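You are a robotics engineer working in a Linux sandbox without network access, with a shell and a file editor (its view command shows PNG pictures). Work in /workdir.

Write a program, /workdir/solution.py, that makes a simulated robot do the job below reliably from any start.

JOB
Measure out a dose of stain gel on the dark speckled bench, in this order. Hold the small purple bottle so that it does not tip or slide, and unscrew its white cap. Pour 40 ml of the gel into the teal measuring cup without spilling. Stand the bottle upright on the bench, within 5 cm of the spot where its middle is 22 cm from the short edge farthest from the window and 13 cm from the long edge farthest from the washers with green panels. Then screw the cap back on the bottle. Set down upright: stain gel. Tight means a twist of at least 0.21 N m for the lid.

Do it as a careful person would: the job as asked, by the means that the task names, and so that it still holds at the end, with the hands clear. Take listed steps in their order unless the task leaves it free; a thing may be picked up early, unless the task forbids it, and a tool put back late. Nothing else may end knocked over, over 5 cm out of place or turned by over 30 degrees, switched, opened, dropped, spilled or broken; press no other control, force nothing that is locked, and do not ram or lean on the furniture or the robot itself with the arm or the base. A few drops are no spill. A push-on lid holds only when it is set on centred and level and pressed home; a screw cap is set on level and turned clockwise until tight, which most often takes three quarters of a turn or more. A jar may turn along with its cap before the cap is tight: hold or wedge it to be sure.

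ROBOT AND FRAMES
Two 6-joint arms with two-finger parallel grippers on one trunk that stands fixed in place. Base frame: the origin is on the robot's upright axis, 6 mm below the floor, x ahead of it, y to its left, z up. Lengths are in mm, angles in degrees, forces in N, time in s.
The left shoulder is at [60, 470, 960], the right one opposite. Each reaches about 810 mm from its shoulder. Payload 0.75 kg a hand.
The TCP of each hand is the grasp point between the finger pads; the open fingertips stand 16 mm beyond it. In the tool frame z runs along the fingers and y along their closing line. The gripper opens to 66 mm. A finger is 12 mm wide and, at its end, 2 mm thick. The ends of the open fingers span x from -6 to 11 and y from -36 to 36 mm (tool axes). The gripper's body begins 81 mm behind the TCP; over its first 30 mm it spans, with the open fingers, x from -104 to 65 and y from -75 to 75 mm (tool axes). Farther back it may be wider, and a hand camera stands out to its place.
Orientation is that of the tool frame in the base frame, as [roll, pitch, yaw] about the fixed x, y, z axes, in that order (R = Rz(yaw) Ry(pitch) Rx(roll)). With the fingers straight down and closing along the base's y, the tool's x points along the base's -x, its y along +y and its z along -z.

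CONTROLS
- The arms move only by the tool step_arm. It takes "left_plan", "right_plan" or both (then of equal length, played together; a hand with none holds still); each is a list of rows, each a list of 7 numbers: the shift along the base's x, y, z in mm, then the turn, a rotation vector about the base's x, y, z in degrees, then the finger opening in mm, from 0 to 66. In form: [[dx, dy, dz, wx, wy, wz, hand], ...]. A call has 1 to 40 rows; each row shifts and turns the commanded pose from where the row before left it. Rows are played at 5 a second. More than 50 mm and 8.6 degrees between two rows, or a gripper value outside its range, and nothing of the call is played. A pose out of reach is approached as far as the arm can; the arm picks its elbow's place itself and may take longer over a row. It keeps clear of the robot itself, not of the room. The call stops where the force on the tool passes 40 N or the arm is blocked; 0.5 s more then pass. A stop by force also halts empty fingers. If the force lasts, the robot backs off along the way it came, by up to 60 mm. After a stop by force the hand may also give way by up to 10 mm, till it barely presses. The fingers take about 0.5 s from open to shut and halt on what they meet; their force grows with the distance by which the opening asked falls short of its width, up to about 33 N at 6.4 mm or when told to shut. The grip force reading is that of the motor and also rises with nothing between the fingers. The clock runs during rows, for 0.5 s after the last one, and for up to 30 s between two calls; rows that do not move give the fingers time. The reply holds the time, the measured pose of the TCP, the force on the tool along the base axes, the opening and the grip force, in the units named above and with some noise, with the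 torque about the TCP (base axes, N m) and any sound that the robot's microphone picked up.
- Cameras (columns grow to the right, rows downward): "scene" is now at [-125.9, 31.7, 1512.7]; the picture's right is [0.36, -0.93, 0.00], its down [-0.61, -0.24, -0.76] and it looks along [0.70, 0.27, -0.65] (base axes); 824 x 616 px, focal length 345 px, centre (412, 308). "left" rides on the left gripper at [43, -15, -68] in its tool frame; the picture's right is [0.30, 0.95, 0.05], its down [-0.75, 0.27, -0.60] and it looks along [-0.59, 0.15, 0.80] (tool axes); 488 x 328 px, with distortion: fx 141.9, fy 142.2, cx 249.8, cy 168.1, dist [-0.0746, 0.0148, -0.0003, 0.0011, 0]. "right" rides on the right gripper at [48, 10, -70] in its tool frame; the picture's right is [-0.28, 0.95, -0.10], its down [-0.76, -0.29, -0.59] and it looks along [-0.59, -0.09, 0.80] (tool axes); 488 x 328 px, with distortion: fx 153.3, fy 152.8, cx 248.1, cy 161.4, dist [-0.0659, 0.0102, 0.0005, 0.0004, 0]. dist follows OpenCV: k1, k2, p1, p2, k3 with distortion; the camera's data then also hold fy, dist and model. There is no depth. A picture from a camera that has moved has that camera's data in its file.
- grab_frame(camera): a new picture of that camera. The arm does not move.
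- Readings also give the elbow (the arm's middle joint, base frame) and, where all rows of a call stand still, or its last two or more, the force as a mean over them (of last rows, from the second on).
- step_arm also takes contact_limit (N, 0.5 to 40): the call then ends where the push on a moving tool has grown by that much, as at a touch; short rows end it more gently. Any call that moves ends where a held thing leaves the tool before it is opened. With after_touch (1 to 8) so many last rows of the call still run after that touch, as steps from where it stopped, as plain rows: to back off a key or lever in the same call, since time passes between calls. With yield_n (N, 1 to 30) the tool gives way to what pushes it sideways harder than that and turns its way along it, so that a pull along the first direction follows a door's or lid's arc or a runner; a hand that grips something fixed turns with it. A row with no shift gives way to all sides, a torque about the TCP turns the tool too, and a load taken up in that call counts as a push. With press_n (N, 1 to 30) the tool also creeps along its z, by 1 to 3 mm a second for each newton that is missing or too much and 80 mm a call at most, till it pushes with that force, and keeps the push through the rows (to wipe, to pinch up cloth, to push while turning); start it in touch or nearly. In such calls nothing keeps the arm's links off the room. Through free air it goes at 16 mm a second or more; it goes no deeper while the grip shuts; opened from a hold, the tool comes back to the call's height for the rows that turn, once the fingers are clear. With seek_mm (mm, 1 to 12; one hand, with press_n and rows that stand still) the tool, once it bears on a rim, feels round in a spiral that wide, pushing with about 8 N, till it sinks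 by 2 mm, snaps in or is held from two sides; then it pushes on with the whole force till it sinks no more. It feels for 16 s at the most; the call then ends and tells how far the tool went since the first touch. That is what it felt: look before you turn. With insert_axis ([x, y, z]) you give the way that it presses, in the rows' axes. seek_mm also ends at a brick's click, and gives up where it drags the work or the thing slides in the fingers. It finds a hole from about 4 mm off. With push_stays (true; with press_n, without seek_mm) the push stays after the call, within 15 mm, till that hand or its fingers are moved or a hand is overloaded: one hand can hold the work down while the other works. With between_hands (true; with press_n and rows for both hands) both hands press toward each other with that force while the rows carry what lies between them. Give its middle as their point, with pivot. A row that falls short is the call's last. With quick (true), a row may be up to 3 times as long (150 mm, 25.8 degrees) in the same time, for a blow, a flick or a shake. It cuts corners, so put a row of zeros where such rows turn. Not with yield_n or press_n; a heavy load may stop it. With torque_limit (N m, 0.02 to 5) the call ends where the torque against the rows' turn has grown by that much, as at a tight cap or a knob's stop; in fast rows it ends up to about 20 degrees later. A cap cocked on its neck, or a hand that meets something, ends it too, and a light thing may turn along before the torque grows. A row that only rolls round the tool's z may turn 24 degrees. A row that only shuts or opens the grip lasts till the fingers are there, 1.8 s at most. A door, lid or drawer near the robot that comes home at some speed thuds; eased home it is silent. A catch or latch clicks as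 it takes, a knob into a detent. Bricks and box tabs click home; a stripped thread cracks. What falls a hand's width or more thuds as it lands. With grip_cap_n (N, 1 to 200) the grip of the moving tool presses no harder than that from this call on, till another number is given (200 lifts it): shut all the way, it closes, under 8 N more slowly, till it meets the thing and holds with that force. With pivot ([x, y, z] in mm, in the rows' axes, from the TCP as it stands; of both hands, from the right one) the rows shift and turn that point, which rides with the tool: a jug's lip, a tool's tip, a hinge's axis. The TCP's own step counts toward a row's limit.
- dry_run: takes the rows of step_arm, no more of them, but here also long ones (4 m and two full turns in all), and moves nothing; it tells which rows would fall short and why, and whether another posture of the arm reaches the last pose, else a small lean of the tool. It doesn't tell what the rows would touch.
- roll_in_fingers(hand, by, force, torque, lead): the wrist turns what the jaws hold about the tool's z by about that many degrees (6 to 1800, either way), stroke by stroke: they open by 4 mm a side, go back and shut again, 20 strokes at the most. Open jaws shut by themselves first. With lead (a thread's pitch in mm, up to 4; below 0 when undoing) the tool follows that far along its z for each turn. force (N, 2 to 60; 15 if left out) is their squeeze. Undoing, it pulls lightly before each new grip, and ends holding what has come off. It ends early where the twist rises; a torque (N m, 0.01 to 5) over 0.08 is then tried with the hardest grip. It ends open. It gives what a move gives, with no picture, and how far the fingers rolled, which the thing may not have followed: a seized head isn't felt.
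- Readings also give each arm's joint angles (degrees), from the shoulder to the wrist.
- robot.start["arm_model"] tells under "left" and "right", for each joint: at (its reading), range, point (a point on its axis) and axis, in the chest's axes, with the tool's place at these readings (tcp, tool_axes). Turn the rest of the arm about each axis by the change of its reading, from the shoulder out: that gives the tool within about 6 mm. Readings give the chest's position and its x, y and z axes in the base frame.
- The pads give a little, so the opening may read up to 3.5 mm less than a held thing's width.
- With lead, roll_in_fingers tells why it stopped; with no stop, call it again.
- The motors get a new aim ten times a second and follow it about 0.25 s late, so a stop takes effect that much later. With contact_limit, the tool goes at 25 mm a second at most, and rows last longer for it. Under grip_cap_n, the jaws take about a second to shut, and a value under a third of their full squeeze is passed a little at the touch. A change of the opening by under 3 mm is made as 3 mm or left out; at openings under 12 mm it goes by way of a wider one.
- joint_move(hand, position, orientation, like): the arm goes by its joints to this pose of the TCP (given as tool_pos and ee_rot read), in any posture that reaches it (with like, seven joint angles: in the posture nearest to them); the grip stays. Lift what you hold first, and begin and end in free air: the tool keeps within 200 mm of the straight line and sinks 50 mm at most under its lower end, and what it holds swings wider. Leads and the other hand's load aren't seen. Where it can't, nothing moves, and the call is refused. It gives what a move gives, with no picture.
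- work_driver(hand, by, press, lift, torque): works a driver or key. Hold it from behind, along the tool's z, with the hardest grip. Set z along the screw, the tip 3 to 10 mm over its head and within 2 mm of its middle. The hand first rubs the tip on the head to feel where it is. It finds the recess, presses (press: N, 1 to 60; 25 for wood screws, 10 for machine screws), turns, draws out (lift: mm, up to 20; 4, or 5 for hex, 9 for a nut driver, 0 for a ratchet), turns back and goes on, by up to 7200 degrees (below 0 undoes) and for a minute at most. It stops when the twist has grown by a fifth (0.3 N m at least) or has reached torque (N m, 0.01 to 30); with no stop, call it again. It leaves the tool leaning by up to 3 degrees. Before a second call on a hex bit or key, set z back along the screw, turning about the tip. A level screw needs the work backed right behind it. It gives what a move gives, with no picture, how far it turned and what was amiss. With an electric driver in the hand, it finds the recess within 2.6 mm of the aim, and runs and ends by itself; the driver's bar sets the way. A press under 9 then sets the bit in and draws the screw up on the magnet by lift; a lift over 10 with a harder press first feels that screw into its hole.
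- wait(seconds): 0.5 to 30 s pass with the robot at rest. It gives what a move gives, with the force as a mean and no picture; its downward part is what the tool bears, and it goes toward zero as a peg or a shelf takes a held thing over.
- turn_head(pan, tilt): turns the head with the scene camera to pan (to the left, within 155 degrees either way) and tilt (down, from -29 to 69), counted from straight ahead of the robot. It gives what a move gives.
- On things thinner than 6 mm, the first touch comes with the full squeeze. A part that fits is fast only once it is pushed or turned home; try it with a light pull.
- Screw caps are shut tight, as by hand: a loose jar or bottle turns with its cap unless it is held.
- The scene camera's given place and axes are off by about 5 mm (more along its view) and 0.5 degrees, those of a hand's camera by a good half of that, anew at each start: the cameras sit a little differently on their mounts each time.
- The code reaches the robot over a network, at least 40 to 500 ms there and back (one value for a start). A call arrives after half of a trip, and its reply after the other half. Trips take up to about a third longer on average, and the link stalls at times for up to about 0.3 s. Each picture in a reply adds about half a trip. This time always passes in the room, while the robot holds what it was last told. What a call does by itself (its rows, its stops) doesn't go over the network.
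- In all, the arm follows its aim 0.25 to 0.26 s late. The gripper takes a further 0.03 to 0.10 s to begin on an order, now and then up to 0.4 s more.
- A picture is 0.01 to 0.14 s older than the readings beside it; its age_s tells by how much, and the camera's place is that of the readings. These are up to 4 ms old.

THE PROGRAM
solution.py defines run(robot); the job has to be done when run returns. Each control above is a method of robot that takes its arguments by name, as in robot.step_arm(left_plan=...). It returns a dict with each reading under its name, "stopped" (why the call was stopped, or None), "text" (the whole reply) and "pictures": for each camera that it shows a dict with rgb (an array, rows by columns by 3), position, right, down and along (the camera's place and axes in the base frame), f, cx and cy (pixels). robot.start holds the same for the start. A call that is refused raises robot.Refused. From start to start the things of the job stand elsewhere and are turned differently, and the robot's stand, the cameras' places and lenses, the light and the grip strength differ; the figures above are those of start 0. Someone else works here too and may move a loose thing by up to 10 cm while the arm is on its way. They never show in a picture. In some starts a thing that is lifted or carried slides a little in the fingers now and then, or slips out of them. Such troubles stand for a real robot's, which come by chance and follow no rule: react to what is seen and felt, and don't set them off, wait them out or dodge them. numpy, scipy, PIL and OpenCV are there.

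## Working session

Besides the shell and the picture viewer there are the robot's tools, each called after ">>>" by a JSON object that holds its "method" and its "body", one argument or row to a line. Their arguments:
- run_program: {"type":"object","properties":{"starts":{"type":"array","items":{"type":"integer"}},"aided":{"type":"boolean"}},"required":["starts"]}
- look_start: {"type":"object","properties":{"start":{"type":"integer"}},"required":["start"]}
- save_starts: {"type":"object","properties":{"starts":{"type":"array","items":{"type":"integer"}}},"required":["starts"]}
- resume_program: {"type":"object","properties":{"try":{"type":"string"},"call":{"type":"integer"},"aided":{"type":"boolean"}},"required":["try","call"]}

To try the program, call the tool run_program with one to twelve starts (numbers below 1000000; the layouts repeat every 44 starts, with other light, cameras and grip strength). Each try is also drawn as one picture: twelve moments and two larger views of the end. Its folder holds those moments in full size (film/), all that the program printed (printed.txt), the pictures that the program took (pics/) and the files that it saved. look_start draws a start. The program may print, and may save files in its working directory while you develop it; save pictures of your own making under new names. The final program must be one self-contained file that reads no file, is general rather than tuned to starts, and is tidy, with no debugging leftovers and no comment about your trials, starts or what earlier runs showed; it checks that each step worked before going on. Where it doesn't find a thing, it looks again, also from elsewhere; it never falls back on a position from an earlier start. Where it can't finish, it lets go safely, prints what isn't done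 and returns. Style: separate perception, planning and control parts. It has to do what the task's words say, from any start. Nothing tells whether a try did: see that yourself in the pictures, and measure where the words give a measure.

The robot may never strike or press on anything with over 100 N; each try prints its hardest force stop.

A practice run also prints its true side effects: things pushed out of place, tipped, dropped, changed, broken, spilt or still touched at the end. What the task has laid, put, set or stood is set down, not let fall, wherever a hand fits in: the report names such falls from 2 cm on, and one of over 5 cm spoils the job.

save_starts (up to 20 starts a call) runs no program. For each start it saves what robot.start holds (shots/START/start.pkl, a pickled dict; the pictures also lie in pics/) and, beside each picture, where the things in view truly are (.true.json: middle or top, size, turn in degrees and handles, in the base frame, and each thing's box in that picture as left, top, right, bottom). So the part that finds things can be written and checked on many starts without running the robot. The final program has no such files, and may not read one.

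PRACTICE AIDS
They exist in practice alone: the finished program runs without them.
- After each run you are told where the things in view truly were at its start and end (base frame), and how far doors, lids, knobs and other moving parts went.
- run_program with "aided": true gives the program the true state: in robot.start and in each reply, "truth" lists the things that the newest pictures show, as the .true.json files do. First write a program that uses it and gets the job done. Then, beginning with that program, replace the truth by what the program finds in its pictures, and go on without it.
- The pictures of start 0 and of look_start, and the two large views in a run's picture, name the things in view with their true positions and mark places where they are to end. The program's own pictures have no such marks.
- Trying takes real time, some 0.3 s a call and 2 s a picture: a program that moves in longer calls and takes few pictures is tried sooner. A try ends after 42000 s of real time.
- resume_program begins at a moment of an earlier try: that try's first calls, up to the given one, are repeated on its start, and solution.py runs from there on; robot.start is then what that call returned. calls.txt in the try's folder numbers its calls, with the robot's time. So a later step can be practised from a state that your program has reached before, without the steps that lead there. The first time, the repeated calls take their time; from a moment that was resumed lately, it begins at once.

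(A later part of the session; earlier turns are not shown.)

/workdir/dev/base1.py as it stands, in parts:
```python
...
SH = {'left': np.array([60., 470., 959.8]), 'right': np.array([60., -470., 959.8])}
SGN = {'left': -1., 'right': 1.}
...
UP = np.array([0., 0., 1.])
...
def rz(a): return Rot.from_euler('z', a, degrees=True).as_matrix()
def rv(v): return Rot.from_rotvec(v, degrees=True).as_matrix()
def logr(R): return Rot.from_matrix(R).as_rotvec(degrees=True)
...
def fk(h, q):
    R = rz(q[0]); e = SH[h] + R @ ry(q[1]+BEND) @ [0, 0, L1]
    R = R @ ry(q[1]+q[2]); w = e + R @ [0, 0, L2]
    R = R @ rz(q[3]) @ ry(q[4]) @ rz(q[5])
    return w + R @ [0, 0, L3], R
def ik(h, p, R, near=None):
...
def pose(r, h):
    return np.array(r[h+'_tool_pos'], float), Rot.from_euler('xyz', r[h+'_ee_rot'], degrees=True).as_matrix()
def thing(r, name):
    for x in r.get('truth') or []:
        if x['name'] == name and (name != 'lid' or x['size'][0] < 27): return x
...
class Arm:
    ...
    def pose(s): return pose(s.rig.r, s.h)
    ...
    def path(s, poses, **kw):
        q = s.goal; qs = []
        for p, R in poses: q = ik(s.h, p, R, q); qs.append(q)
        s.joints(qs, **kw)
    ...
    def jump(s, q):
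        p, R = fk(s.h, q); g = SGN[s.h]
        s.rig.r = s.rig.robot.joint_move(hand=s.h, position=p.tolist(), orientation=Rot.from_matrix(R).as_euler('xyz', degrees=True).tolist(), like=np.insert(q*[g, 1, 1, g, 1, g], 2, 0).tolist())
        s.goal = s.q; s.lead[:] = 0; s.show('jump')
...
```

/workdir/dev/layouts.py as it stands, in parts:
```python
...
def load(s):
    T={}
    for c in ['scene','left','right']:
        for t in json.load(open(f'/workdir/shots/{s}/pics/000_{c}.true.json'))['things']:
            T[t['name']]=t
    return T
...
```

View /tmp/a.png

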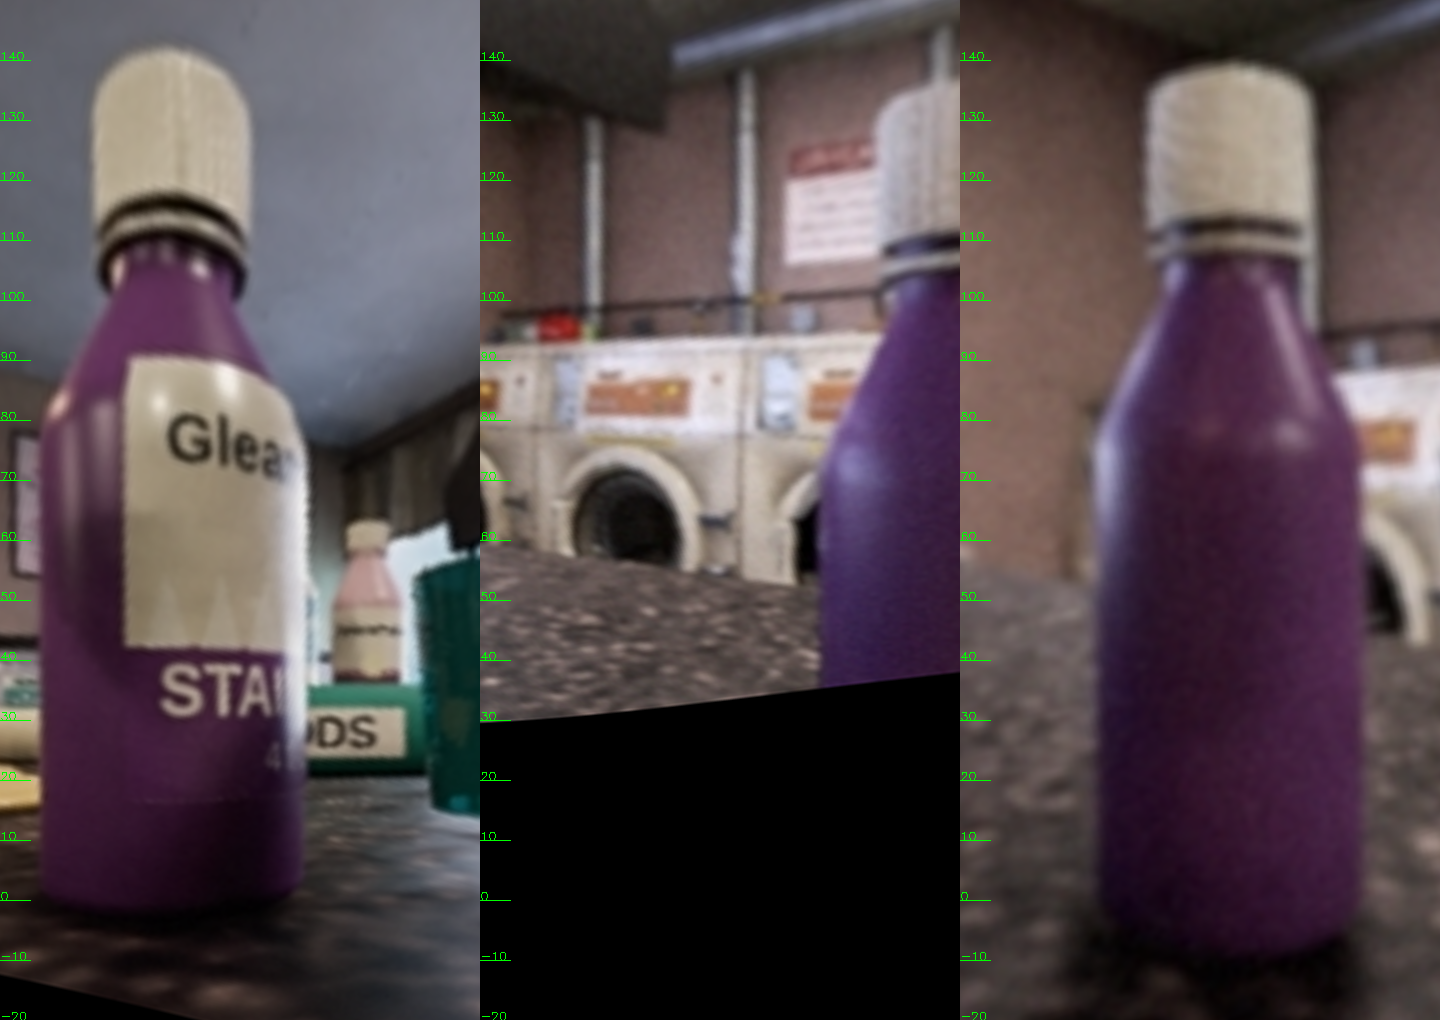

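>>> {"method": "run_program", "body": {
  "starts": [0,6,26],
  "aided": true
}}

```text
start 0: the program ran to its end; ended at 114 s after 81 calls; force stops 0; side effects: none; picture: runs/008_start0/film.png
truly, at the start (base frame, mm): stain gel bottle middle [497.0, -44.0, 950.0], turned 31.0 degrees; measuring cup middle [635.0, -12.0, 923.0], turned -123.0 degrees; folding bench top top [1213.0, 114.0, 886.0], turned -4.0 degrees; lid middle [497.0, -44.0, 1006.0], turned 31.0 degrees; yellow cleaning cloth middle [442.0, 165.0, 887.0], its own corners [[515.0, 57.0, 888.0], [534.0, 253.0, 887.0], [376.0, 270.0, 887.0], [357.0, 74.0, 887.0]], 100% lying open; dolly peg middle [421.0, 321.0, 897.0], turned -9.0 degrees; dolly peg middle [425.0, 347.0, 897.0], turned -9.0 degrees; dolly peg middle [429.0, 373.0, 897.0], turned -9.0 degrees; detergent pod middle [598.0, 166.0, 899.0], turned -30.0 degrees; dolly peg middle [524.0, 305.0, 897.0], turned 171.0 degrees; dolly peg middle [433.0, 398.0, 897.0], turned -9.0 degrees; peg tray middle [481.0, 365.0, 903.0], turned -9.0 degrees; dolly peg middle [528.0, 331.0, 897.0], turned 171.0 degrees
truly, at the end (base frame, mm): stain gel bottle middle [497.0, -44.0, 950.0], turned 31.0 degrees; measuring cup middle [635.0, -12.0, 923.0], turned -123.0 degrees; folding bench top top [1213.0, 114.0, 886.0], turned -4.0 degrees; spray bottle trigger middle [649.0, 482.0, 1111.0], turned to -0.0 degrees (shut 0.0, open 20.0); spray bottle middle [678.0, 460.0, 1021.0], turned -38.0 degrees; dolly peg middle [437.0, 424.0, 897.0], turned -9.0 degrees; dolly peg middle [433.0, 398.0, 897.0], turned -9.0 degrees; peg tray middle [481.0, 365.0, 903.0], turned -9.0 degrees; dolly peg middle [429.0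, 373.0, 897.0], turned -9.0 degrees; dolly peg middle [540.0, 408.0, 897.0], turned 171.0 degrees; dolly peg middle [536.0, 382.0, 897.0], turned 171.0 degrees; dolly peg middle [425.0, 347.0, 897.0], turned -9.0 degrees; dolly peg middle [532.0, 356.0, 897.0], turned 171.0 degrees; dolly peg middle [528.0, 331.0, 897.0], turned 171.0 degrees; dolly peg middle [421.0, 321.0, 897.0], turned -9.0 degrees; dolly peg middle [524.0, 305.0, 897.0], turned 171.0 degrees
truly, parts that move: spray bottle trigger turns from 0 (shut) to 20 (open) degrees: -0 at the start, -0 to -0 on the way, -0 at the end
2.8 7.3] M=[-0.27, 0.35, -0.06] w=65.9 g=0.1 q=[ 45.1   9.7 124.8   3.3 -38.4  -1.1]  
look cal right [('stain ', [497.0, -44.0, 950.0], 31.0, 0), ('lid', [497.0, -44.0, 1006.0], 31.0, 0), ('measur', [635.0, -12.0, 923.0], -123.0, 0)]
jline t=113.3 r p=[ 468.7 -397.6 1204.2] e=[-0.9  0.2  7.6] F=[12.1  4.7  2.8] M=[0.08, -0.31, -0.02] w=65.9 g=0.0 q=[  9.8 -25.4 129.3  -1.4 -19.8   1.4]  
look home right [('stain ', [497.0, -44.0, 950.0], 31.0, 0), ('measur', [635.0, -12.0, 923.0], -123.0, 0)]
.............................................................................................................................................................................................................................................................................................................................................................................................................................................................................................................................................................................................................................................................................................................................................................................................................................................................................................................................................................................................................................................................................................................................................................................................................................................................................................................................................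...................................................................................................................................................................................................................................................................................................................................................................................................................................................................................................................................................................................................................................................................................................................................

start 6: the program ran to its end; ended at 108 s after 80 calls; force stops 0; side effects: none; picture: runs/008_start6/film.png
truly, at the start (base frame, mm): stain gel bottle middle [459.0, 78.0, 935.0], turned -55.0 degrees; measuring cup middle [666.0, 71.0, 909.0], turned -56.0 degrees; folding bench top top [1138.0, 309.0, 871.0], turned -1.0 degrees; lid middle [459.0, 78.0, 993.0], turned 19.0 degrees; yellow cleaning cloth middle [366.0, 323.0, 872.0], its own corners [[443.0, 219.0, 873.0], [453.0, 415.0, 873.0], [294.0, 425.0, 872.0], [285.0, 229.0, 872.0]], 100% lying open; detergent pod middle [522.0, 258.0, 885.0], turned -27.0 degrees; detergent pod middle [564.0, 233.0, 885.0], turned -25.0 degrees; detergent pod middle [550.0, 302.0, 885.0], turned -31.0 degrees; pod tub middle [582.0, 256.0, 894.0], turned -29.0 degrees; dolly peg middle [334.0, 489.0, 882.0], turned 4.0 degrees
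truly, at the end (base frame, mm): stain gel bottle middle [459.0, 78.0, 935.0], turned -55.0 degrees; measuring cup middle [666.0, 71.0, 909.0], turned -56.0 degrees; folding bench top top [1138.0, 309.0, 871.0], turned -1.0 degrees; lid middle [680.0, 484.0, 1062.0], turned 22.0 degrees; dolly peg middle [439.0, 496.0, 882.0], turned -176.0 degrees; detergent pod middle [550.0, 302.0, 885.0], turned -31.0 degrees; opened detergent bottle middle [680.0, 484.0, 970.0], turned 22.0 degrees; detergent pod middle [522.0, 258.0, 885.0], turned -27.0 degrees; dolly peg middle [437.0, 522.0, 882.0], turned -176.0 degrees; yellow cleaning cloth middle [366.0, 323.0, 872.0], its own corners [[443.0, 219.0, 873.0], [453.0, 415.0, 873.0], [294.0, 425.0, 872.0], [285.0, 229.0, 872.0]], 100% lying open; dolly peg middle [436.0, 548.0, 882.0], turned -176.0 degrees; detergent pod middle [596.0, 273.0, 885.0], turned -31.0 degrees; pod tub middle [582.0, 256.0, 894.0], turned -29.0 degrees; spray bottle middle [585.0, 635.0, 1006.0], turned 55.0 degrees; dolly peg middle [334.0, 489.0, 882.0], turned 4.0 degrees; detergent pod middle [564.0, 233.0, 885.0], turned -25.0 degrees
truly, parts that move: spray bottle trigger turns from 0 (shut) to 20 (open) degrees: -0 at the start, -0 to -0 on the way, -0 at the end; blank card drawer slides from 0 (shut) to 300 (open) mm: 50.8 at the start, 50.8 to 50.8 on the way, 50.8 at the end
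6] F=[0.5 2.8 4.9] M=[-0.22, 0.24, -0.04] w=65.9 g=0.1 q=[ 54.9  21.2 109.9   4.4 -34.9  -2.2]  
look cal right [('stain ', [459.0, 78.0, 935.0], -55.0, 0), ('lid', [459.0, 78.0, 993.0], 19.0, 0), ('measur', [666.0, 71.0, 909.0], -56.0, 0)]
jline t=107.8 r p=[ 472.2 -396.5 1205.6] e=[2.6 1.3 9. ] F=[13.1  2.9  0.2] M=[0.13, -0.28, 0.04] w=65.9 g=0.1 q=[  9.9 -24.7 128.6  -1.1 -19.8   1. ]  
look home right [('stain ', [459.0, 78.0, 935.0], -55.0, 0), ('measur', [666.0, 71.0, 909.0], -56.0, 0)]
.............................................................................................................................................................................................................................................................................................................................................................................................................................................................................................................................................................................................................................................................................................................................................................................................................................................................................................................................................................................................................................................................................................................................................................................................................................................................................................................................................................................................................................................................................................................................................................................................................................................................................................................................................................................................................................................................................................................................................................................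...................................................................................................

start 26: the program ran to its end; ended at 101 s after 80 calls; force stops 0; side effects: none; picture: runs/008_start26/film.png
truly, at the start (base frame, mm): stain gel bottle middle [412.0, 75.0, 934.0], turned -1.0 degrees; measuring cup middle [641.0, -136.0, 908.0], turned -100.0 degrees; folding bench top top [1181.0, 162.0, 870.0], turned -4.0 degrees; lid middle [412.0, 75.0, 991.0], turned -1.0 degrees; yellow cleaning cloth middle [410.0, 215.0, 871.0], its own corners [[482.0, 107.0, 872.0], [501.0, 303.0, 872.0], [344.0, 320.0, 871.0], [324.0, 124.0, 871.0]], 100% lying open; dolly peg middle [391.0, 382.0, 881.0], turned 3.0 degrees; detergent pod middle [584.0, 141.0, 884.0], turned 18.0 degrees; detergent pod middle [573.0, 192.0, 884.0], turned 14.0 degrees; dolly peg middle [389.0, 408.0, 881.0], turned 3.0 degrees; dolly peg middle [388.0, 434.0, 881.0], turned 3.0 degrees
truly, at the end (base frame, mm): stain gel bottle middle [412.0, 75.0, 934.0], turned -1.0 degrees; measuring cup middle [641.0, -136.0, 908.0], turned -100.0 degrees; folding bench top top [1181.0, 162.0, 870.0], turned -4.0 degrees; spray bottle trigger middle [605.0, 514.0, 1096.0], turned to -0.0 degrees (shut 0.0, open 20.0); lid middle [743.0, 338.0, 1061.0], turned 20.0 degrees; dolly peg middle [496.0, 389.0, 881.0], turned -177.0 degrees; dolly peg middle [494.0, 414.0, 881.0], turned -177.0 degrees; peg tray middle [440.0, 437.0, 888.0], turned 3.0 degrees; spray bottle middle [641.0, 517.0, 1005.0], turned 5.0 degrees; dolly peg middle [493.0, 440.0, 881.0], turned -177.0 degrees; dolly peg middle [391.0, 382.0, 881.0], turned 3.0 degrees; dolly peg middle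 [389.0, 408.0, 881.0], turned 3.0 degrees; dolly peg middle [491.0, 466.0, 881.0], turned -177.0 degrees; dolly peg middle [388.0, 434.0, 881.0], turned 3.0 degrees; dolly peg middle [386.0, 460.0, 881.0], turned 3.0 degrees; dolly peg middle [489.0, 492.0, 881.0], turned -177.0 degrees
truly, parts that move: spray bottle trigger turns from 0 (shut) to 20 (open) degrees: -0 at the start, -0 to -0 on the way, -0 at the end
=[0.4 2.3 6.3] M=[-0.31, 0.22, -0.05] w=66.0 g=0.0 q=[ 58.2  17.4 117.2   4.2 -38.8  -2. ]  
look cal right [('stain ', [412.0, 75.0, 934.0], -1.0, 0), ('lid', [412.0, 75.0, 991.0], -1.0, 0), ('measur', [641.0, -136.0, 908.0], -100.0, 0)]
jline t=100.7 r p=[ 470.8 -395.1 1205.2] e=[1.2 2.7 8.6] F=[12.2  4.1  1.5] M=[0.1, -0.33, -0.02] w=66.0 g=0.0 q=[ 10.6 -24.9 128.7   2.  -19.5  -1.7]  
look home right [('stain ', [412.0, 75.0, 934.0], -1.0, 0), ('measur', [641.0, -136.0, 908.0], -100.0, 0)]
.................................................................................................................................................................................................................................................................................................................................................................................................................................................................................................................................................................................................................................................................................................................................................................................................................................................................................................................................................................................................................................................................................................................................................................................................................................................................................................................................................................................................................................................................................................................................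...............................................................................................................................................................................................................................................................................................................................................................................................................................................................................................................................................
```

```bash
cd /workdir; cat > dev/sil.py <<'E'
import sys;sys.path.insert(0,'/workdir/dev')
from base1 import *
from scipy.optimize import least_squares
from scipy.ndimage import map_coordinates, gaussian_filter1d
def unit(v): return v/np.linalg.norm(v,axis=-1,keepdims=True)
class View:
    def __init__(s,p):
        s.rgb=p['rgb'];u,_,v=np.linalg.svd(np.array([p['right'],p['down'],p['along']]).T);s.R=u@v;s.o=np.array(p['position'],float)
        s.f=np.array([p['f'],p.get('fy',p['f'])]);s.c=np.array([p['cx'],p['cy']])-0.5;s.k=np.array(p.get('dist',np.zeros(5)))
        s.img=cv2.GaussianBlur(s.rgb.astype(np.float32),(0,0),0.7)
    def project(s,X):
        c=(X-s.o)@s.R;z=np.maximum(c[...,2],1e-3*np.abs(c).max(-1)+1e-9);x=c[...,0]/z;y=c[...,1]/z;k1,k2,p1,p2,_=s.k;r=x*x+y*y;g=1+k1*r+k2*r*r
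        return np.stack([x*g+2*p1*x*y+p2*(r+2*x*x),y*g+p1*(r+2*y*y)+2*p2*x*y],-1)*s.f+s.c
    def rays(s,uv):
        d=(np.asarray(uv,float)-s.c)/s.f;xd,yd=d[...,0],d[...,1];x,y=xd,yd;k1,k2,p1,p2,_=s.k
        for _ in range(20):
            r=x*x+y*y;g=1+k1*r+k2*r*r
            x,y=(xd-2*p1*x*y-p2*(r+2*x*x))/g,(yd-p1*(r+2*y*y)-2*p2*x*y)/g
        return unit(np.stack([x,y,np.ones_like(x)],-1))@s.R.T
    def sample(s,uv):
        return cv2.remap(s.img,np.clip(uv,-9,9999).astype(np.float32),None,cv2.INTER_LINEAR,borderMode=cv2.BORDER_REPLICATE)
    def inside(s,uv,m=1):
        return (uv[...,0]>m)&(uv[...,1]>m)&(uv[...,0]<s.rgb.shape[1]-1-m)&(uv[...,1]<s.rgb.shape[0]-1-m)
def lines(v):
    g=(255*(cv2.cvtColor(v.rgb,cv2.COLOR_RGB2GRAY)/255.)**0.6).astype(np.uint8)
    s=cv2.createLineSegmentDetector(cv2.LSD_REFINE_STD,1.0).detect(g)[0].reshape(-1,4)
    L=np.hypot(s[:,0]-s[:,2],s[:,1]-s[:,3]);s=s[L>12];L=L[L>12]
    return unit(np.cross(v.rays(s[:,:2]),v.rays(s[:,2:])))@v.R,np.hypot(0.45/L,0.004)
def purple(c):
    return np.clip(((np.minimum(c[...,0],c[...,2])-c[...,1])/(c.max(-1)+8)-0.05)/0.17,0,1)
def pale(c):
    return np.clip((0.55-(c.max(-1)-c.min(-1))/(c.max(-1)+8))/0.15,0,1)
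def frame(c,a,o):
    d=o-c;h=d@a;e1=d-h*a;rho=np.linalg.norm(e1);e1=e1/rho;return e1,np.cross(a,e1),rho,h
def flank(c,a,o,z,r,dr):
    e1,e2,rho,h=frame(c,a,o);ct=np.clip((r-dr*(z-h))/rho,-.98,.98);X=[];N=[]
    for sg in(1,-1):
        n=ct[:,None]*e1+sg*np.sqrt(1-ct*ct)[:,None]*e2;X.append(c+z[:,None]*a+r[:,None]*n);N.append(n-dr[:,None]*a)
    return np.vstack(X),unit(np.vstack(N))
def arc(c,a,o,z,r,t0,t1,n,sg):
    e1,e2,rho,h=frame(c,a,o);t=np.radians(np.linspace(t0,t1,n))[:,None];d=np.cos(t)*e1+np.sin(t)*e2
    X=c+z*a+r*d;N=unit(np.cross(np.cross(a,d),X-o));return X,N*np.sign(N@a)[:,None]*sg
PROF=np.array([[3,22],[70,22],[75,21.5],[80,19.8],[90,15.2],[100,10.8]])
CAPR,CAPTOP,FOOTR,FOOTZ=12.6,131.,21.,0.7
def bottle_outline(c,a,o,side):
    z=np.arange(5,100,3.);r=np.interp(z,*PROF.T);dr=np.interp(z+.5,*PROF.T)-np.interp(z-.5,*PROF.T)
    zc=np.arange(112,130,2.)
    t=(-65,65) if side<CAPTOP else (115,245)
    parts=[flank(c,a,o,z,r,dr),arc(c,a,o,FOOTZ,FOOTR,-60,60,12,-1),flank(c,a,o,zc,zc*0+CAPR,zc*0),arc(c,a,o,CAPTOP,CAPR-.5,*t,10,1)]
    kind=np.concatenate([np.full(len(p[0]),k) for p,k in zip(parts,[0,0,1,1])])
    return np.vstack([p[0] for p in parts]),np.vstack([p[1] for p in parts]),kind
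def edge_table(v,X,N,kind,reach):
    u=v.project(X);T=np.cross(N,unit(X-v.o));t=unit(v.project(X+.1*T)-u);n=np.c_[-t[:,1],t[:,0]]
    n*=np.sign(((v.project(X+.1*N)-u)*n).sum(1))[:,None]
    s=np.arange(-reach-2.5,reach+2.6,.5);G=u[:,None]+s[None,:,None]*n[:,None]
    C=(v.sample(G)+v.sample(G+t[:,None])+v.sample(G-t[:,None]))/3
    ci,co=C[:,:-10],C[:,10:];g=np.linalg.norm(C[:,6:-4]-C[:,4:-6],axis=-1)
    w=np.where(kind[:,None]==0,np.maximum(purple(ci)*(1-.8*purple(co)),0.15),pale(ci)*np.where(ci.sum(-1)>co.sum(-1),1,.3))
    rel=g/(0.06*(ci.max(-1)+co.max(-1))+2);w=w*rel**2/(1+rel**2)*v.inside(G[:,5:-5],3)
    peak=np.zeros_like(g,bool);peak[:,1:-1]=(g[:,1:-1]>=g[:,:-2])&(g[:,1:-1]>g[:,2:])
    off=np.zeros_like(g);off[:,1:-1]=.25*(g[:,:-2]-g[:,2:])/np.minimum(g[:,:-2]-2*g[:,1:-1]+g[:,2:],-1e-6)
    return u,n,s[5:-5]+off*peak,w*peak
def fit(v,c,a,outline=bottle_outline,sig=(15,6),reach=25,verbose=False):
    c0,a0=c.copy(),a.copy();e1,e2,rho,h=frame(c,a,v.o);mid=65
    def posed(x):
        a=rv(x[3]*e1+x[4]*e2)@a0;return c0+mid*a0+x[:3]-mid*a,a
    def pts(x): return v.project(outline(*posed(x),v.o,h)[0])
    x=np.zeros(5);S=np.array([sig[0]]*3+[sig[1]]*2,float);rng=np.random.default_rng(0)
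    for it,(rc,ws) in enumerate([(reach,[4,3,2.2,1.6]),(6,[2,1.4,1]),(4,[1,.8,.7,.7])]):
        X,N,kind=outline(*posed(x),v.o,h);u,n,s,w=edge_table(v,X,N,kind,rc)
        J=np.stack([((pts(x+.1*d)-u)*n).sum(1)/.1 for d in np.eye(5)],1)
        D=np.zeros((1,5))
        if it==0:
            D=np.vstack([D,rng.normal(size=(4000,5))*S*.6]);tab=gaussian_filter1d(w,6,axis=1,mode='constant')
            k=np.clip(np.round((D@J.T+rc)*2).astype(int),0,w.shape[1]-1);sc=tab[np.arange(len(u)),k].sum(1);D=D[np.argsort(-sc)[:12]]
        best=[]
        for d in D:
            for sw in ws:
                for _ in range(3):
                    e=s-(J@d)[:,None];k=w*np.exp(-.5*(e/sw)**2);m=k.sum(1);W=m/(m+.15)/sw**2;e=(k*e).sum(1)/(m+1e-9)
                    H=J.T@(J*W[:,None])+np.diag(1/S**2);d=d+np.linalg.solve(H,J.T@(W*e)-(x+d)/S**2)
            best.append((m.sum(),d,H,m,e))
        sc,d,H,m,e=max(best,key=lambda b:b[0]);x=x+d
    c,a=posed(x)
    return dict(c=c,a=a,score=sc/max(v.inside(u,3).sum(),1),sd=np.sqrt(np.diag(np.linalg.inv(H))),uv=pts(x),m=m,e=e)
def draw(v,f,sc=2,box=None):
    im=cv2.resize(v.rgb[:,:,::-1],None,fx=sc,fy=sc,interpolation=cv2.INTER_CUBIC)
    for u,m in zip(f['uv'],f['m']): cv2.circle(im,tuple(np.clip((u+.5)*sc,-1e4,1e4).astype(int)),1,(0,255,0) if m>.25 else (0,0,255),-1)
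    return im
E
cat > dev/a4.py <<'E'
from sil import *
np.set_printoptions(precision=1,suppress=True,linewidth=200)
def qof(r,h):
    g=SGN[h];return ik(h,*pose(r,h),np.array(r[h+'_joint angles'])[[0,1,3,4,5,6]]*[g,1,1,g,1,g])
def manh(n,sig,R0,yaw,span,prior=3):
    A=rz(yaw);N=n@R0.T;w=np.zeros(3)
    if span:
        g=np.arange(-span,span+.1,1.);G=np.stack(np.meshgrid(g,g,g),-1).reshape(-1,3)
        E=np.abs(np.einsum('ni,gik->gnk',N,rv(-G)@A)).min(2);w=G[np.argmax((np.exp(-0.5*(E/np.hypot(sig,0.008))**2)/np.sqrt(sig)).sum(1))]
    for it in range(20):
        D=N@rv(w).T@A;k=np.abs(D).argmin(1);e=D[np.arange(len(k)),k];J=np.cross(N@rv(w).T,A.T[k]);W=1/sig**2/(1+(e/sig/1.5)**2)**2
        H=J.T@(J*W[:,None])+np.eye(3)*100;w=logr(rv(np.degrees(-np.linalg.solve(H,J.T@(W*e))))@rv(w))
    return w,np.degrees(np.sqrt(np.linalg.eigvalsh(np.linalg.inv(H))[-1]))
if __name__=='__main__':
  out=[];data={}
  for s,yaw in((0,-4.4),(6,-1),(26,-4)):
    log=pickle.load(open(f'../runs/008_start{s}/log.pkl','rb'))
    for tag,h,r,st in log:
        v=View(r['pictures'][h])
        if h=='scene': P=np.array(thing(r,'stain gel bottle')['centre'])-64*UP;continue
        if tag!='cal': continue
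        n,sig=lines(v);w,sd=manh(n,sig,v.R,yaw,7);f=fit(v,P,UP)
        p,R=pose(st,h);tp=P+120*UP+rv(w)@(p-f['c']-120*f['a'])
        data.setdefault((s,h),[]).append((qof(st,h),w,sd,tp-p,f,n,sig,v.R,v.o,P))
        if s==0: print(s,h[0],qof(st,h),'w',w,f'{sd:.2f}','tilt',np.degrees(rv(w)@f['a'])[:2],'dp',tp-p,f"{f['score']:.2f}")
        out.append(draw(v,f,1.5)[0:400,200:600])
  pickle.dump(data,open('/tmp/cal.pkl','wb'))
  cv2.imwrite('/tmp/a.png',np.vstack([np.hstack(out[k:k+34:9]) for k in (1,35,69)]))
E
cd dev; time python3 a4.py
```

```text
0 l [-49.6  19.5 110.5   0.4 -35.1  -0.4] w [ 3.1 -2.3  0.9] 0.56 tilt [-4.3  5.7] dp [19.4  3.6  0.1] 0.54
0 l [-61.1  28.1  96.4 -51.4 -42.   41.2] w [ 4.  -0.2  2.5] 0.64 tilt [1.7 1.6] dp [ -2.6  -5.6 -13.4] 0.10
0 l [-67.3  35.4  83.1 -75.  -55.6  59.7] w [4.7 0.9 0.2] 0.40 tilt [-5.1  0.9] dp [14.7  8.4 -5.2] 0.52
0 l [-58.3  27.9  96.3 -43.1 -36.5  34.4] w [ 3.7 -0.8  0.2] 0.81 tilt [10.5  2.5] dp [-16.8  -3.7 -17.8] 0.10
0 l [-49.8  25.6 100.5  -0.6 -31.   -0.4] w [ 3.1 -2.3 -0.2] 0.68 tilt [-1.6 -3.3] dp [18.9  4.4  5.1] 0.22
0 l [-41.   27.3  97.2  42.3 -36.9 -34.8] w [ 1.6 -3.5  0.9] 0.47 tilt [-3.9  5.1] dp [12.2 -6.   3.3] 0.21
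0 l [-32.6  36.6  81.2  74.5 -55.1 -59.2] w [-0.7 -4.4  1.7] 0.40 tilt [-5.7  2.3] dp [ -0.6 -26.1   3.2] 0.24
0 l [-38.5  28.4  91.7  63.1 -35.4 -51.6] w [ 1.1 -3.8 -0.6] 0.48 tilt [-12.6   6.1] dp [ 26.3 -17.   -4.2] 0.21
0 l [-49.7  23.1  96.4  -0.3 -14.2   1.6] w [ 2.9 -1.9 -1.4] 0.61 tilt [-2.7  3.8] dp [16.1  4.7 -2.3] 0.56
0 l [-49.7  12.4 124.9  -0.8 -47.5  -0.1] w [ 3.2 -2.2  3. ] 0.41 tilt [-4.3  5.7] dp [19.6  0.5  2.5] 0.46
0 l [-48.8  19.  104.1   6.6 -23.3  38.5] w [ 2.6 -2.8  0.5] 0.55 tilt [-6.8  9.2] dp [23.7 -6.6  3.4] 0.31
0 l [-49.1  19.  102.    6.1 -19.8  84.8] w [ 1.5 -2.9 -1.5] 0.42 tilt [-0.8  4.8] dp [14.8  0.6 -2.6] 0.39
0 l [-62.1  24.1  95.2 -65.2 -37.3 114.8] w [ 3.8 -1.   0.5] 0.55 tilt [ 0.9 -0.3] dp [ 8.1  8.  -4.5] 0.44
0 l [-50.7  19.6 101.5  -8.2 -18.6 -38.6] w [ 3.  -2.1 -0.7] 0.38 tilt [-2.5  2.1] dp [17.4  5.3 -4.9] 0.53
0 l [-50.3  18.7 102.3  -5.4 -20.9 -84.8] w [ 2.9 -2.1  0.2] 0.36 tilt [-1.6  1.5] dp [14.8  5.4 -6.1] 0.61
0 l [ -37.2   23.6   96.1   64.8  -36.7 -114.4] w [ 1.2 -3.8 -0.1] 0.45 tilt [ 1.7 -1.4] dp [ 11.1  10.7 -18. ] 0.27
0 l [-48.6  19.  109.9   5.1 -33.1  -3. ] w [ 2.9 -2.2  3.4] 0.48 tilt [-0.4  2.1] dp [16.2  2.   3.7] 0.52
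0 r [ 44.1  11.1 126.4  -0.4 -41.2   0.1] w [-1.8 -0.1 -0.8] 0.57 tilt [-5.  -4.2] dp [ 8.2  0.7 -0.9] 0.54
0 r [ 31.2  20.  112.4 -47.8 -47.5  34. ] w [-1.3 -0.9  0.2] 0.39 tilt [-1.5 -2.3] dp [ 9.6 -1.6 -0.1] 0.52
0 r [ 23.9  26.8 100.4 -72.  -59.8  50.8] w [-0.6 -1.3 -0.4] 0.31 tilt [-1.1 -3.2] dp [ 9.7 -0.   0.7] 0.58
0 r [ 34.   19.7 112.4 -39.6 -42.8  28.8] w [-1.4 -0.7 -1.1] 0.60 tilt [-1.2 -1.8] dp [ 7.9 -1.4 -0.4] 0.50
0 r [ 44.3  15.9 116.5  -0.  -37.5  -0.5] w [-1.5 -0.2 -1.4] 0.63 tilt [-2.1 -1.5] dp [ 5.7 -1.5 -2.1] 0.48
0 r [ 54.3  17.9 113.7  38.4 -42.9 -28.5] w [-1.4  0.2 -0.8] 0.61 tilt [-2.  -0.6] dp [ 3.5 -1.9 -2.9] 0.49
0 r [ 63.6  26.6  98.7  71.6 -58.8 -52.4] w [-1.4  0.4 -1.1] 0.39 tilt [-12.1  -3.2] dp [-0.6 -0.6 -5.4] 0.42
0 r [ 57.2  18.4 108.1  56.7 -40.5 -42.4] w [-1.7  0.2  0.4] 0.39 tilt [-2.5  0.2] dp [ 2.9 -2.  -2.5] 0.33
0 r [ 44.1  12.9 113.    0.1 -20.5   0.9] w [-1.4 -0.2 -0.7] 0.43 tilt [-7.6 -8.4] dp [13.6  7.4  0.3] 0.41
0 r [ 44.3   3.4 139.   -1.1 -52.5   0.3] w [-1.6 -0.2 -1.1] 0.54 tilt [-13.6 -13.6] dp [23.5 18.  -0.6] 0.45
0 r [ 45.1   9.1 119.3   5.7 -28.5  39.7] w [-1.5 -0.3 -0.4] 0.36 tilt [-3.6 -2.2] dp [ 7.7 -1.  -4.8] 0.44
0 r [ 44.8   8.6 117.7   3.7 -25.5  87. ] w [-1.6 -0.4 -0.2] 0.31 tilt [-3.2 -1.1] dp [ 7.3 -1.2 -6.1] 0.57
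0 r [ 29.9  14.2 111.7 -59.8 -41.  106.9] w [-1.  -1.  -1.6] 0.40 tilt [-9.5 -8.9] dp [20.9  9.8  0.2] 0.38
0 r [ 43.    9.2 117.   -7.  -23.8 -39.9] w [-1.8 -0.1 -0.5] 0.37 tilt [-0.9 -1.4] dp [ 5.4  0.2 -1.8] 0.48
0 r [ 44.    8.3 117.8  -3.3 -26.  -87.1] w [-1.6 -0.1 -1.3] 0.38 tilt [-1.5 -2.7] dp [ 3.9  2.3 -2.7] 0.59
0 r [  58.7   13.7  112.5   59.6  -41.4 -106.7] w [-1.4  0.4 -0.8] 0.32 tilt [-3.7 -3.1] dp [ 7.   5.5 -1.4] 0.36
0 r [ 45.1   9.7 124.8   3.3 -38.4  -1.1] w [-1.7 -0.1 -1. ] 0.53 tilt [-13.3 -13.1] dp [22.6 16.4  2.1] 0.38
real	0m13.207s
user	0m23.603s
sys	0m0.188s
```

View /tmp/a.png

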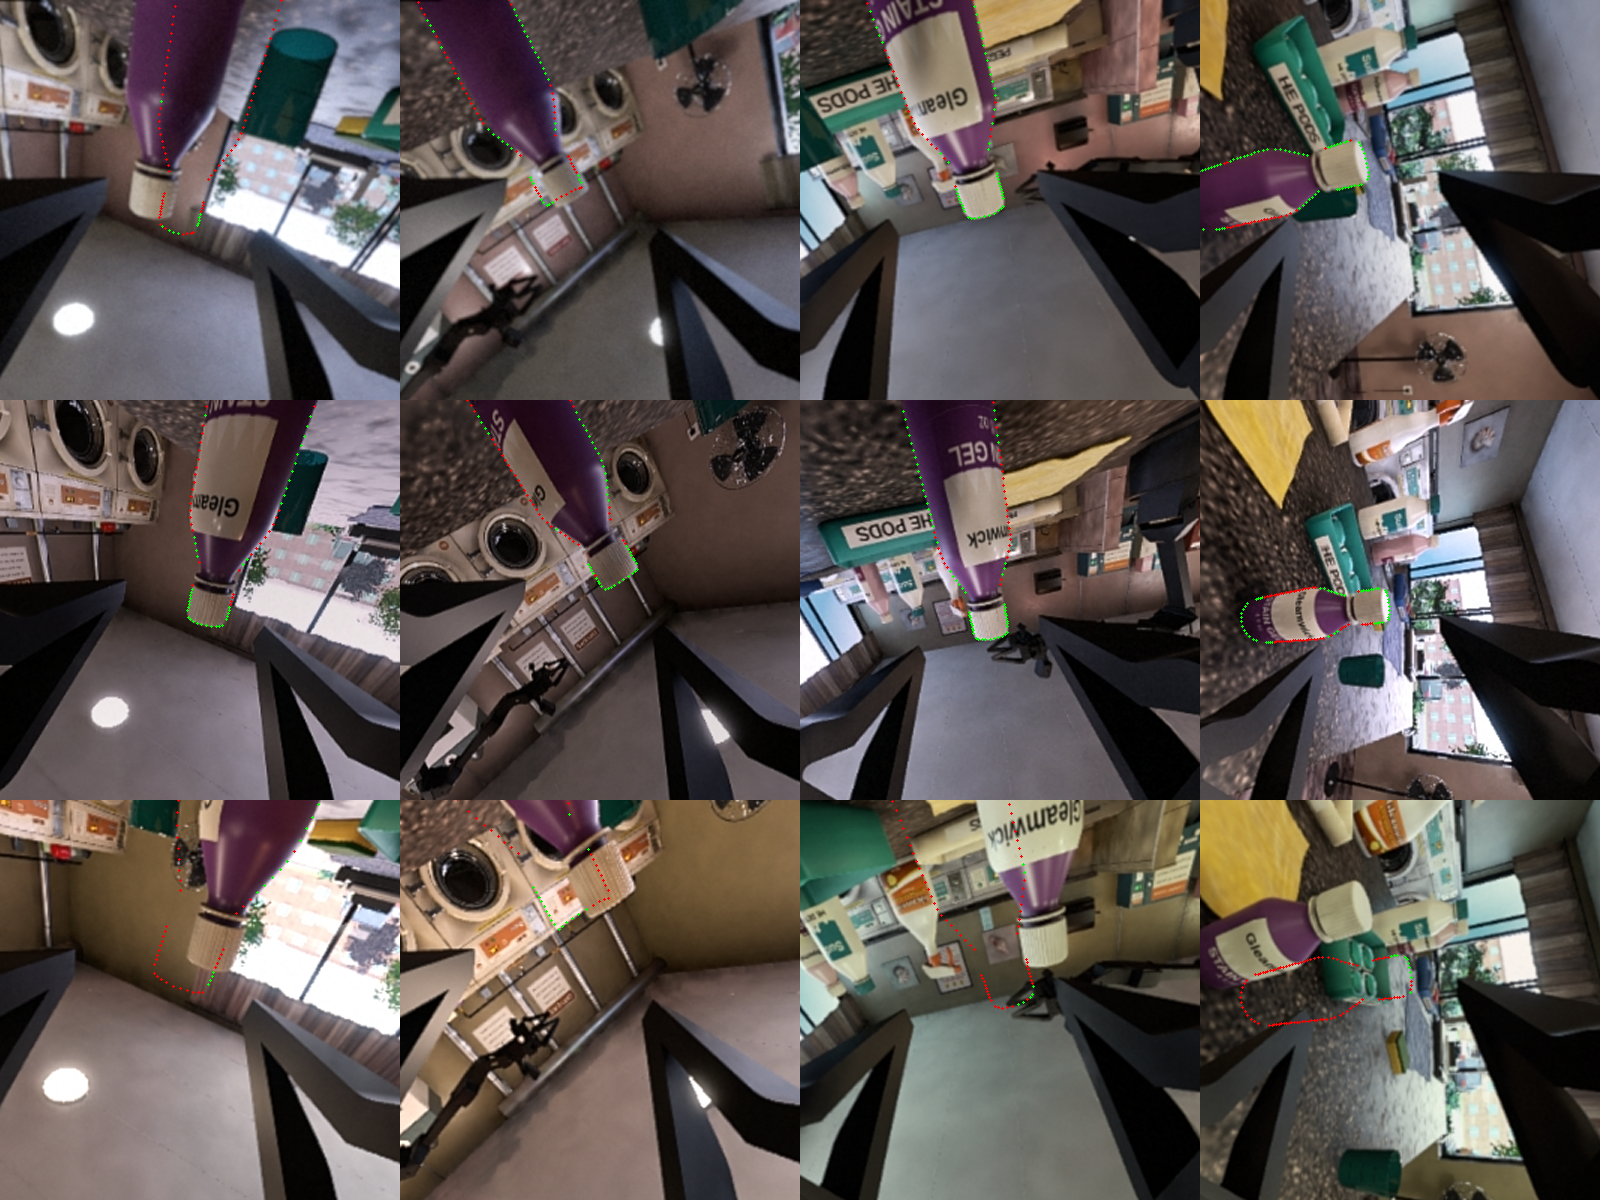

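```bash
cd /workdir/dev; cat > a5.py <<'E'
from a4 import *
np.set_printoptions(precision=2)
data=pickle.load(open('/tmp/cal.pkl','rb'))
def coarse(v,P,span=30):
    g=np.arange(-span,span+1,3.);G=np.stack(np.meshgrid(g,g,np.arange(-15,16,5.)),-1).reshape(-1,3)
    e1,e2,rho,h=frame(P,UP,v.o);z=np.arange(8,100,6.);r=np.interp(z,*PROF.T)
    pm=purple(v.img)
    def s(k):
        X=P+z[:,None]*UP+(k*r)[:,None]*e2;u=v.project(G[:,None]+X).astype(np.float32)
        return cv2.remap(pm,u,None,cv2.INTER_LINEAR).sum(1)
    return P+G[np.argmax(s(-.85)+s(.85)+s(0)-s(-1.25)-s(1.25))]
for s,yaw in((0,-4.4),(6,-1),(26,-4)):
  log=pickle.load(open(f'../runs/008_start{s}/log.pkl','rb'))
  for h in SH:
    D=data[s,h];L=[x for x in log if x[0]=='cal' and x[1]==h]
    def model(x,q):
        p,R=fk(h,q);p2,R2=fk(h,q+np.r_[x[0],0,x[1:5]]);return p2-p,R2@rv([x[5],x[6],0])@R.T
    def res(x): return np.concatenate([(logr(model(x,d[0])[1]@rv(d[1]).T))*[1,1,.3] for d in D]+[x*[.1,.1,.1,.1,.05,.1,.1]])
    o=least_squares(res,np.zeros(7),loss='soft_l1',f_scale=.3);x=o.x
    print(s,h,'offs',x,'rms',np.sqrt((res(x)[:-7].reshape(-1,3)**2).mean(0))/[1,1,.3])
    for k,(d,l) in enumerate(zip(D,L)):
        v=View(l[2]['pictures'][h]);p,R=pose(l[3],h);dp,W=model(x,d[0]);v.R=W@v.R;v.o=p+W@(v.o-p)
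        P=np.array(thing(l[2],'stain gel bottle')['centre'])-64*UP
        f=fit(v,coarse(v,P),UP,sig=(6,.3),reach=10);e=P-f['c']
        if k in(0,2,4,6,8,11,14): print('   ',d[0].round(0),'dp',e,'tool',R.T@e,'minus model',e-dp,R.T@(e-dp),f"{f['score']:.2f}")
E
python3 a5.py
```

```text
0 left offs [-0.36 -0.12 -2.16  0.37  5.41 -0.49  0.53] rms [0.16 0.15 1.09]
    [-50.  19. 111.   0. -35.  -0.] dp [14.79  9.87 -2.63] tool [ 2.42 17.68  2.22] minus model [14.14  9.7  -2.17] [ 2.   17.06  1.9 ] 0.51
    [-67.  35.  83. -75. -56.  60.] dp [ 8.72  9.38 -7.3 ] tool [ 7.01 11.08  6.72] minus model [11.79  9.91 -2.11] [ 1.64 12.47  9.13] 0.46
    [-50.  26. 101.  -1. -31.  -0.] dp [14.09  9.26 -2.44] tool [ 1.98 16.76  2.34] minus model [14.04  9.51 -1.96] [ 1.52 16.88  2.07] 0.48
    [-33.  37.  81.  75. -55. -59.] dp [15.59  2.29  5.54] tool [-5.59 15.68 -1.33] minus model [13.91  5.06  0.19] [-0.03 14.3  -3.84] 0.39
    [-50.  23.  96.  -0. -14.   2.] dp [12.15  8.81 -3.38] tool [ 3.29 14.89  2.01] minus model [13.77 10.24 -3.01] [ 3.   17.06  1.88] 0.47
    [-49.  19. 102.   6. -20.  85.] dp [11.18  7.6  -2.36] tool [13.47 -2.12  1.53] minus model [11.95  8.55 -2.21] [14.67 -2.03  1.25] 0.37
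    [-50.  19. 102.  -5. -21. -85.] dp [13.26  8.89 -5.58] tool [-15.77   5.24   3.14] minus model [14.24  9.77 -4.98] [-17.1    4.66   3.03] 0.58
0 right offs [-1.03  0.1   0.17  0.8  -1.46 -0.19  0.06] rms [0.12 0.06 0.59]
    [ 44.  11. 126.  -0. -41.   0.] dp [ 3.73 -3.72 -2.75] tool [ 2.75 -5.26  0.38] minus model [-2.42  3.84  0.71] [-0.82  4.44  0.86] 0.49
    [ 24.  27. 100. -72. -60.  51.] dp [ 7.2  -3.58 -0.5 ] tool [ 0.53 -7.74 -2.16] minus model [-1.42  4.95  1.54] [-1.9   2.34  4.45] 0.54
    [ 44.  16. 117.  -0. -37.  -0.] dp [ -2.45 -11.28  -7.24] tool [ 8.1  -6.3  -8.96] minus model [-9.19 -3.28 -3.73] [ 4.46  4.11 -8.52] 0.32
    [ 64.  27.  99.  72. -59. -52.] dp [-18.3   -6.35 -12.41] tool [ 13.95  -3.02 -18.05] minus model [-25.2   -0.77  -9.65] [ 11.5    3.52 -24.17] 0.44
    [ 44.  13. 113.   0. -21.   1.] dp [ 3.35 -3.3  -2.52] tool [ 2.32 -4.75  0.77] minus model [-2.9   4.95  0.92] [-1.16  5.6   1.07] 0.41
    [ 45.   9. 118.   4. -26.  87.] dp [ 0.87 -3.39 -5.6 ] tool [-3.07 -5.82 -0.59] minus model [-5.26  4.38 -2.1 ] [ 6.79 -2.22 -0.43] 0.54
    [ 44.   8. 118.  -3. -26. -87.] dp [ 1.24 -2.91 -2.41] tool [ 2.93  2.58 -0.76] minus model [-5.17  4.99  1.08] [-7.19 -1.02 -0.26] 0.56
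6 left offs [-0.75  0.39  1.79 -0.02  7.06  0.17 -0.09] rms [0.19 0.15 1.28]
    [-44.   7. 138.   0. -48.  -0.] dp [-8.99 -8.   -6.36] tool [  6.45 -11.98  -0.13] minus model [-0.04 -1.69 -3.84] [ 3.7  -1.22  1.56] 0.55
    [-68.  22. 113. -71. -64.  43.] dp [ -5.11 -11.53  -1.4 ] tool [  1.5  -12.22  -3.07] minus model [ 0.94 -4.39 -3.02] [ 2.79 -4.23  1.9 ] 0.45
    [-44.  11. 128.   0. -45.  -0.] dp [-8.05 -9.28 -5.31] tool [  5.29 -12.23   1.24] minus model [ 1.03 -2.67 -2.65] [ 2.42 -1.16  2.83] 0.50
    [-22.  21. 112.  70. -63. -44.] dp [-21.22  19.94 -22.16] tool [ 24.2  -17.07 -21.51] minus model [-11.21  24.7  -16.16] [ 18.32  -6.44 -24.9 ] 0.47
    [-45.   7. 125.   0. -27.   1.] dp [-6.94 -8.48 -5.07] tool [  4.43 -10.99   2.32] minus model [ 1.03 -3.01 -2.26] [ 1.41 -1.44  3.35] 0.46
    [-44.   2. 130.   2. -31.  88.] dp [-38.58  41.44  22.46] tool [  1.71  11.37 -59.82] minus model [-30.52  47.08  25.39] [ 11.39  14.61 -58.73] 0.39
    [-45.   2. 130.  -3. -32. -87.] dp [-7.86 -7.19 -0.77] tool [10.63  0.8  -0.6 ] minus model [ 0.11 -1.43  1.94] [ 0.94 -2.1   0.7 ] 0.51
6 right offs [ 0.39 -0.01 -0.04  1.48 -3.68  0.05  0.05] rms [0.19 0.16 1.14]
    [ 54.  23. 110.  -0. -37.   0.] dp [ 3.54  3.83 -1.79] tool [ 1.2  -0.62  5.35] minus model [7.23 1.91 3.23] [-3.86 -4.74  5.39] 0.38
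    [ 36.  38.  82. -74. -56.  58.] dp [ 6.43  1.99 -1.57] tool [ 1.3  -6.42  2.2 ] minus model [ 5.54 -0.41  1.27] [-1.32 -5.52 -0.44] 0.54
    [ 54.  28. 100.   0. -33.  -1.] dp [ 2.    1.71 -2.35] tool [ 2.11 -0.58  2.77] minus model [ 5.86 -0.46  2.68] [-2.88 -5.05  2.82] 0.32
    [ 71.  39.  80.  74. -55. -59.] dp [1.46 7.78 0.33] tool [-0.75  6.9   3.81] minus model [6.8  1.27 2.89] [-3.42 -1.01  6.59] 0.37
    [ 54.  25.  96.  -0. -17.   2.] dp [ 1.56 -0.35 -4.01] tool [ 3.67 -1.56  1.66] minus model [ 5.87 -1.8   0.85] [-1.48 -5.77  1.72] 0.30
    [ 55.  21. 102.   5. -22.  86.] dp [ 4.43 -0.43 -4.47] tool [-3.77 -3.95  3.16] minus model [ 8.76 -2.31  0.47] [-8.38  1.08  3.31] 0.38
    [ 53.  21. 102.  -6. -22. -84.] dp [ 1.29  0.06 -8.03] tool [1.08 7.74 2.24] minus model [ 4.87 -1.36 -3.09] [4.8  2.7  2.18] 0.54
26 left offs [-1.43 -0.37  2.96 -2.47  1.56 -0.01  0.12] rms [0.16 0.12 0.63]
    [-48.   2. 144.   0. -51.   0.] dp [-36.94   0.63   0.34] tool [  2.07 -27.13 -25.  ] minus model [-23.87  14.86 -10.45] [ 13.12  -7.96 -25.77] 0.44
    [-73.  18. 119. -71. -66.  41.] dp [-20.68  -8.16  11.87] tool [-10.41 -12.45 -19.29] minus model [-11.63   2.5   -2.78] [  3.83  -0.25 -11.6 ] 0.35
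    [-49.   7. 135.  -1. -47.   0.] dp [-19.56 -13.55   7.64] tool [ -7.14 -23.68  -3.63] minus model [-5.86  0.87 -3.37] [ 3.79 -3.75 -4.24] 0.58
    [-24.  18. 119.  70. -66. -41.] dp [-27.21  -7.3   -2.27] tool [  2.28 -27.84   4.31] minus model [-7.06  2.66 -4.46] [ 4.81 -6.65 -3.08] 0.52
    [-48.   3. 132.  -0. -29.   1.] dp [-16.82 -11.87   7.68] tool [ -7.08 -20.37  -4.25] minus model [-5.95  2.24 -3.24] [ 4.56 -3.02 -4.59] 0.50
    [-47.  -3. 136.   4. -32.  87.] dp [-19.98  -9.05   9.24] tool [-21.08   7.83  -7.8 ] minus model [-8.27  4.62 -1.54] [-3.25 -3.22 -8.44] 0.53
    [-49.  -2. 136.  -3. -33. -88.] dp [-23.21  -9.97   7.96] tool [23.79 -6.29 -9.79] minus model [-12.17   3.5   -3.34] [  6.55   5.28 -10.03] 0.34
26 right offs [-1.7  -0.92  6.36  1.22 -1.79  0.16  0.19] rms [0.18 0.15 1.25]
    [ 57.  19. 118.  -0. -40.   0.] dp [ 24.92 -21.96   0.52] tool [  0.   -32.83  -5.05] minus model [-1.91 -7.25 -1.34] [ 2.16 -2.32 -6.92] 0.41
    [ 39.  34.  91. -72. -58.  52.] dp [ 30.04 -37.47  -4.43] tool [  7.38 -28.77 -38.  ] minus model [ -1.8  -28.73 -21.86] [ 24.45   2.39 -26.51] 0.17
    [ 57.  24. 107.  -0. -36.  -1.] dp [ 25.7  -21.67   1.49] tool [ -0.71 -33.36  -4.34] minus model [-0.81 -6.82 -0.62] [ 1.24 -3.01 -6.08] 0.40
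    [ 75.  34.  90.  72. -57. -54.] dp [ 14.81 -21.72 -11.83] tool [ 11.83 -25.46   6.54] minus model [-1.9  -7.81 -0.36] [ 0.86 -6.52 -4.64] 0.31
    [ 57.  21. 104.   0. -20.   1.] dp [ 21.27 -19.67   1.43] tool [ -0.66 -28.53  -5.14] minus model [-0.48 -7.71 -1.19] [ 2.85 -3.85 -6.17] 0.35
    [ 58.  17. 109.   4. -25.  87.] dp [ 20.56 -21.2    0.04] tool [-28.88  -1.19  -6.07] minus model [-2.08 -8.5  -2.  ] [-3.   -3.53 -7.69] 0.48
    [ 57.  16. 109.  -4. -26. -86.] dp [ 23.29 -20.28  16.65] tool [ 30.36 -15.71  -7.93] minus model [-0.31 -7.52 13.61] [  3.59 -12.26  -8.88] 0.20
```

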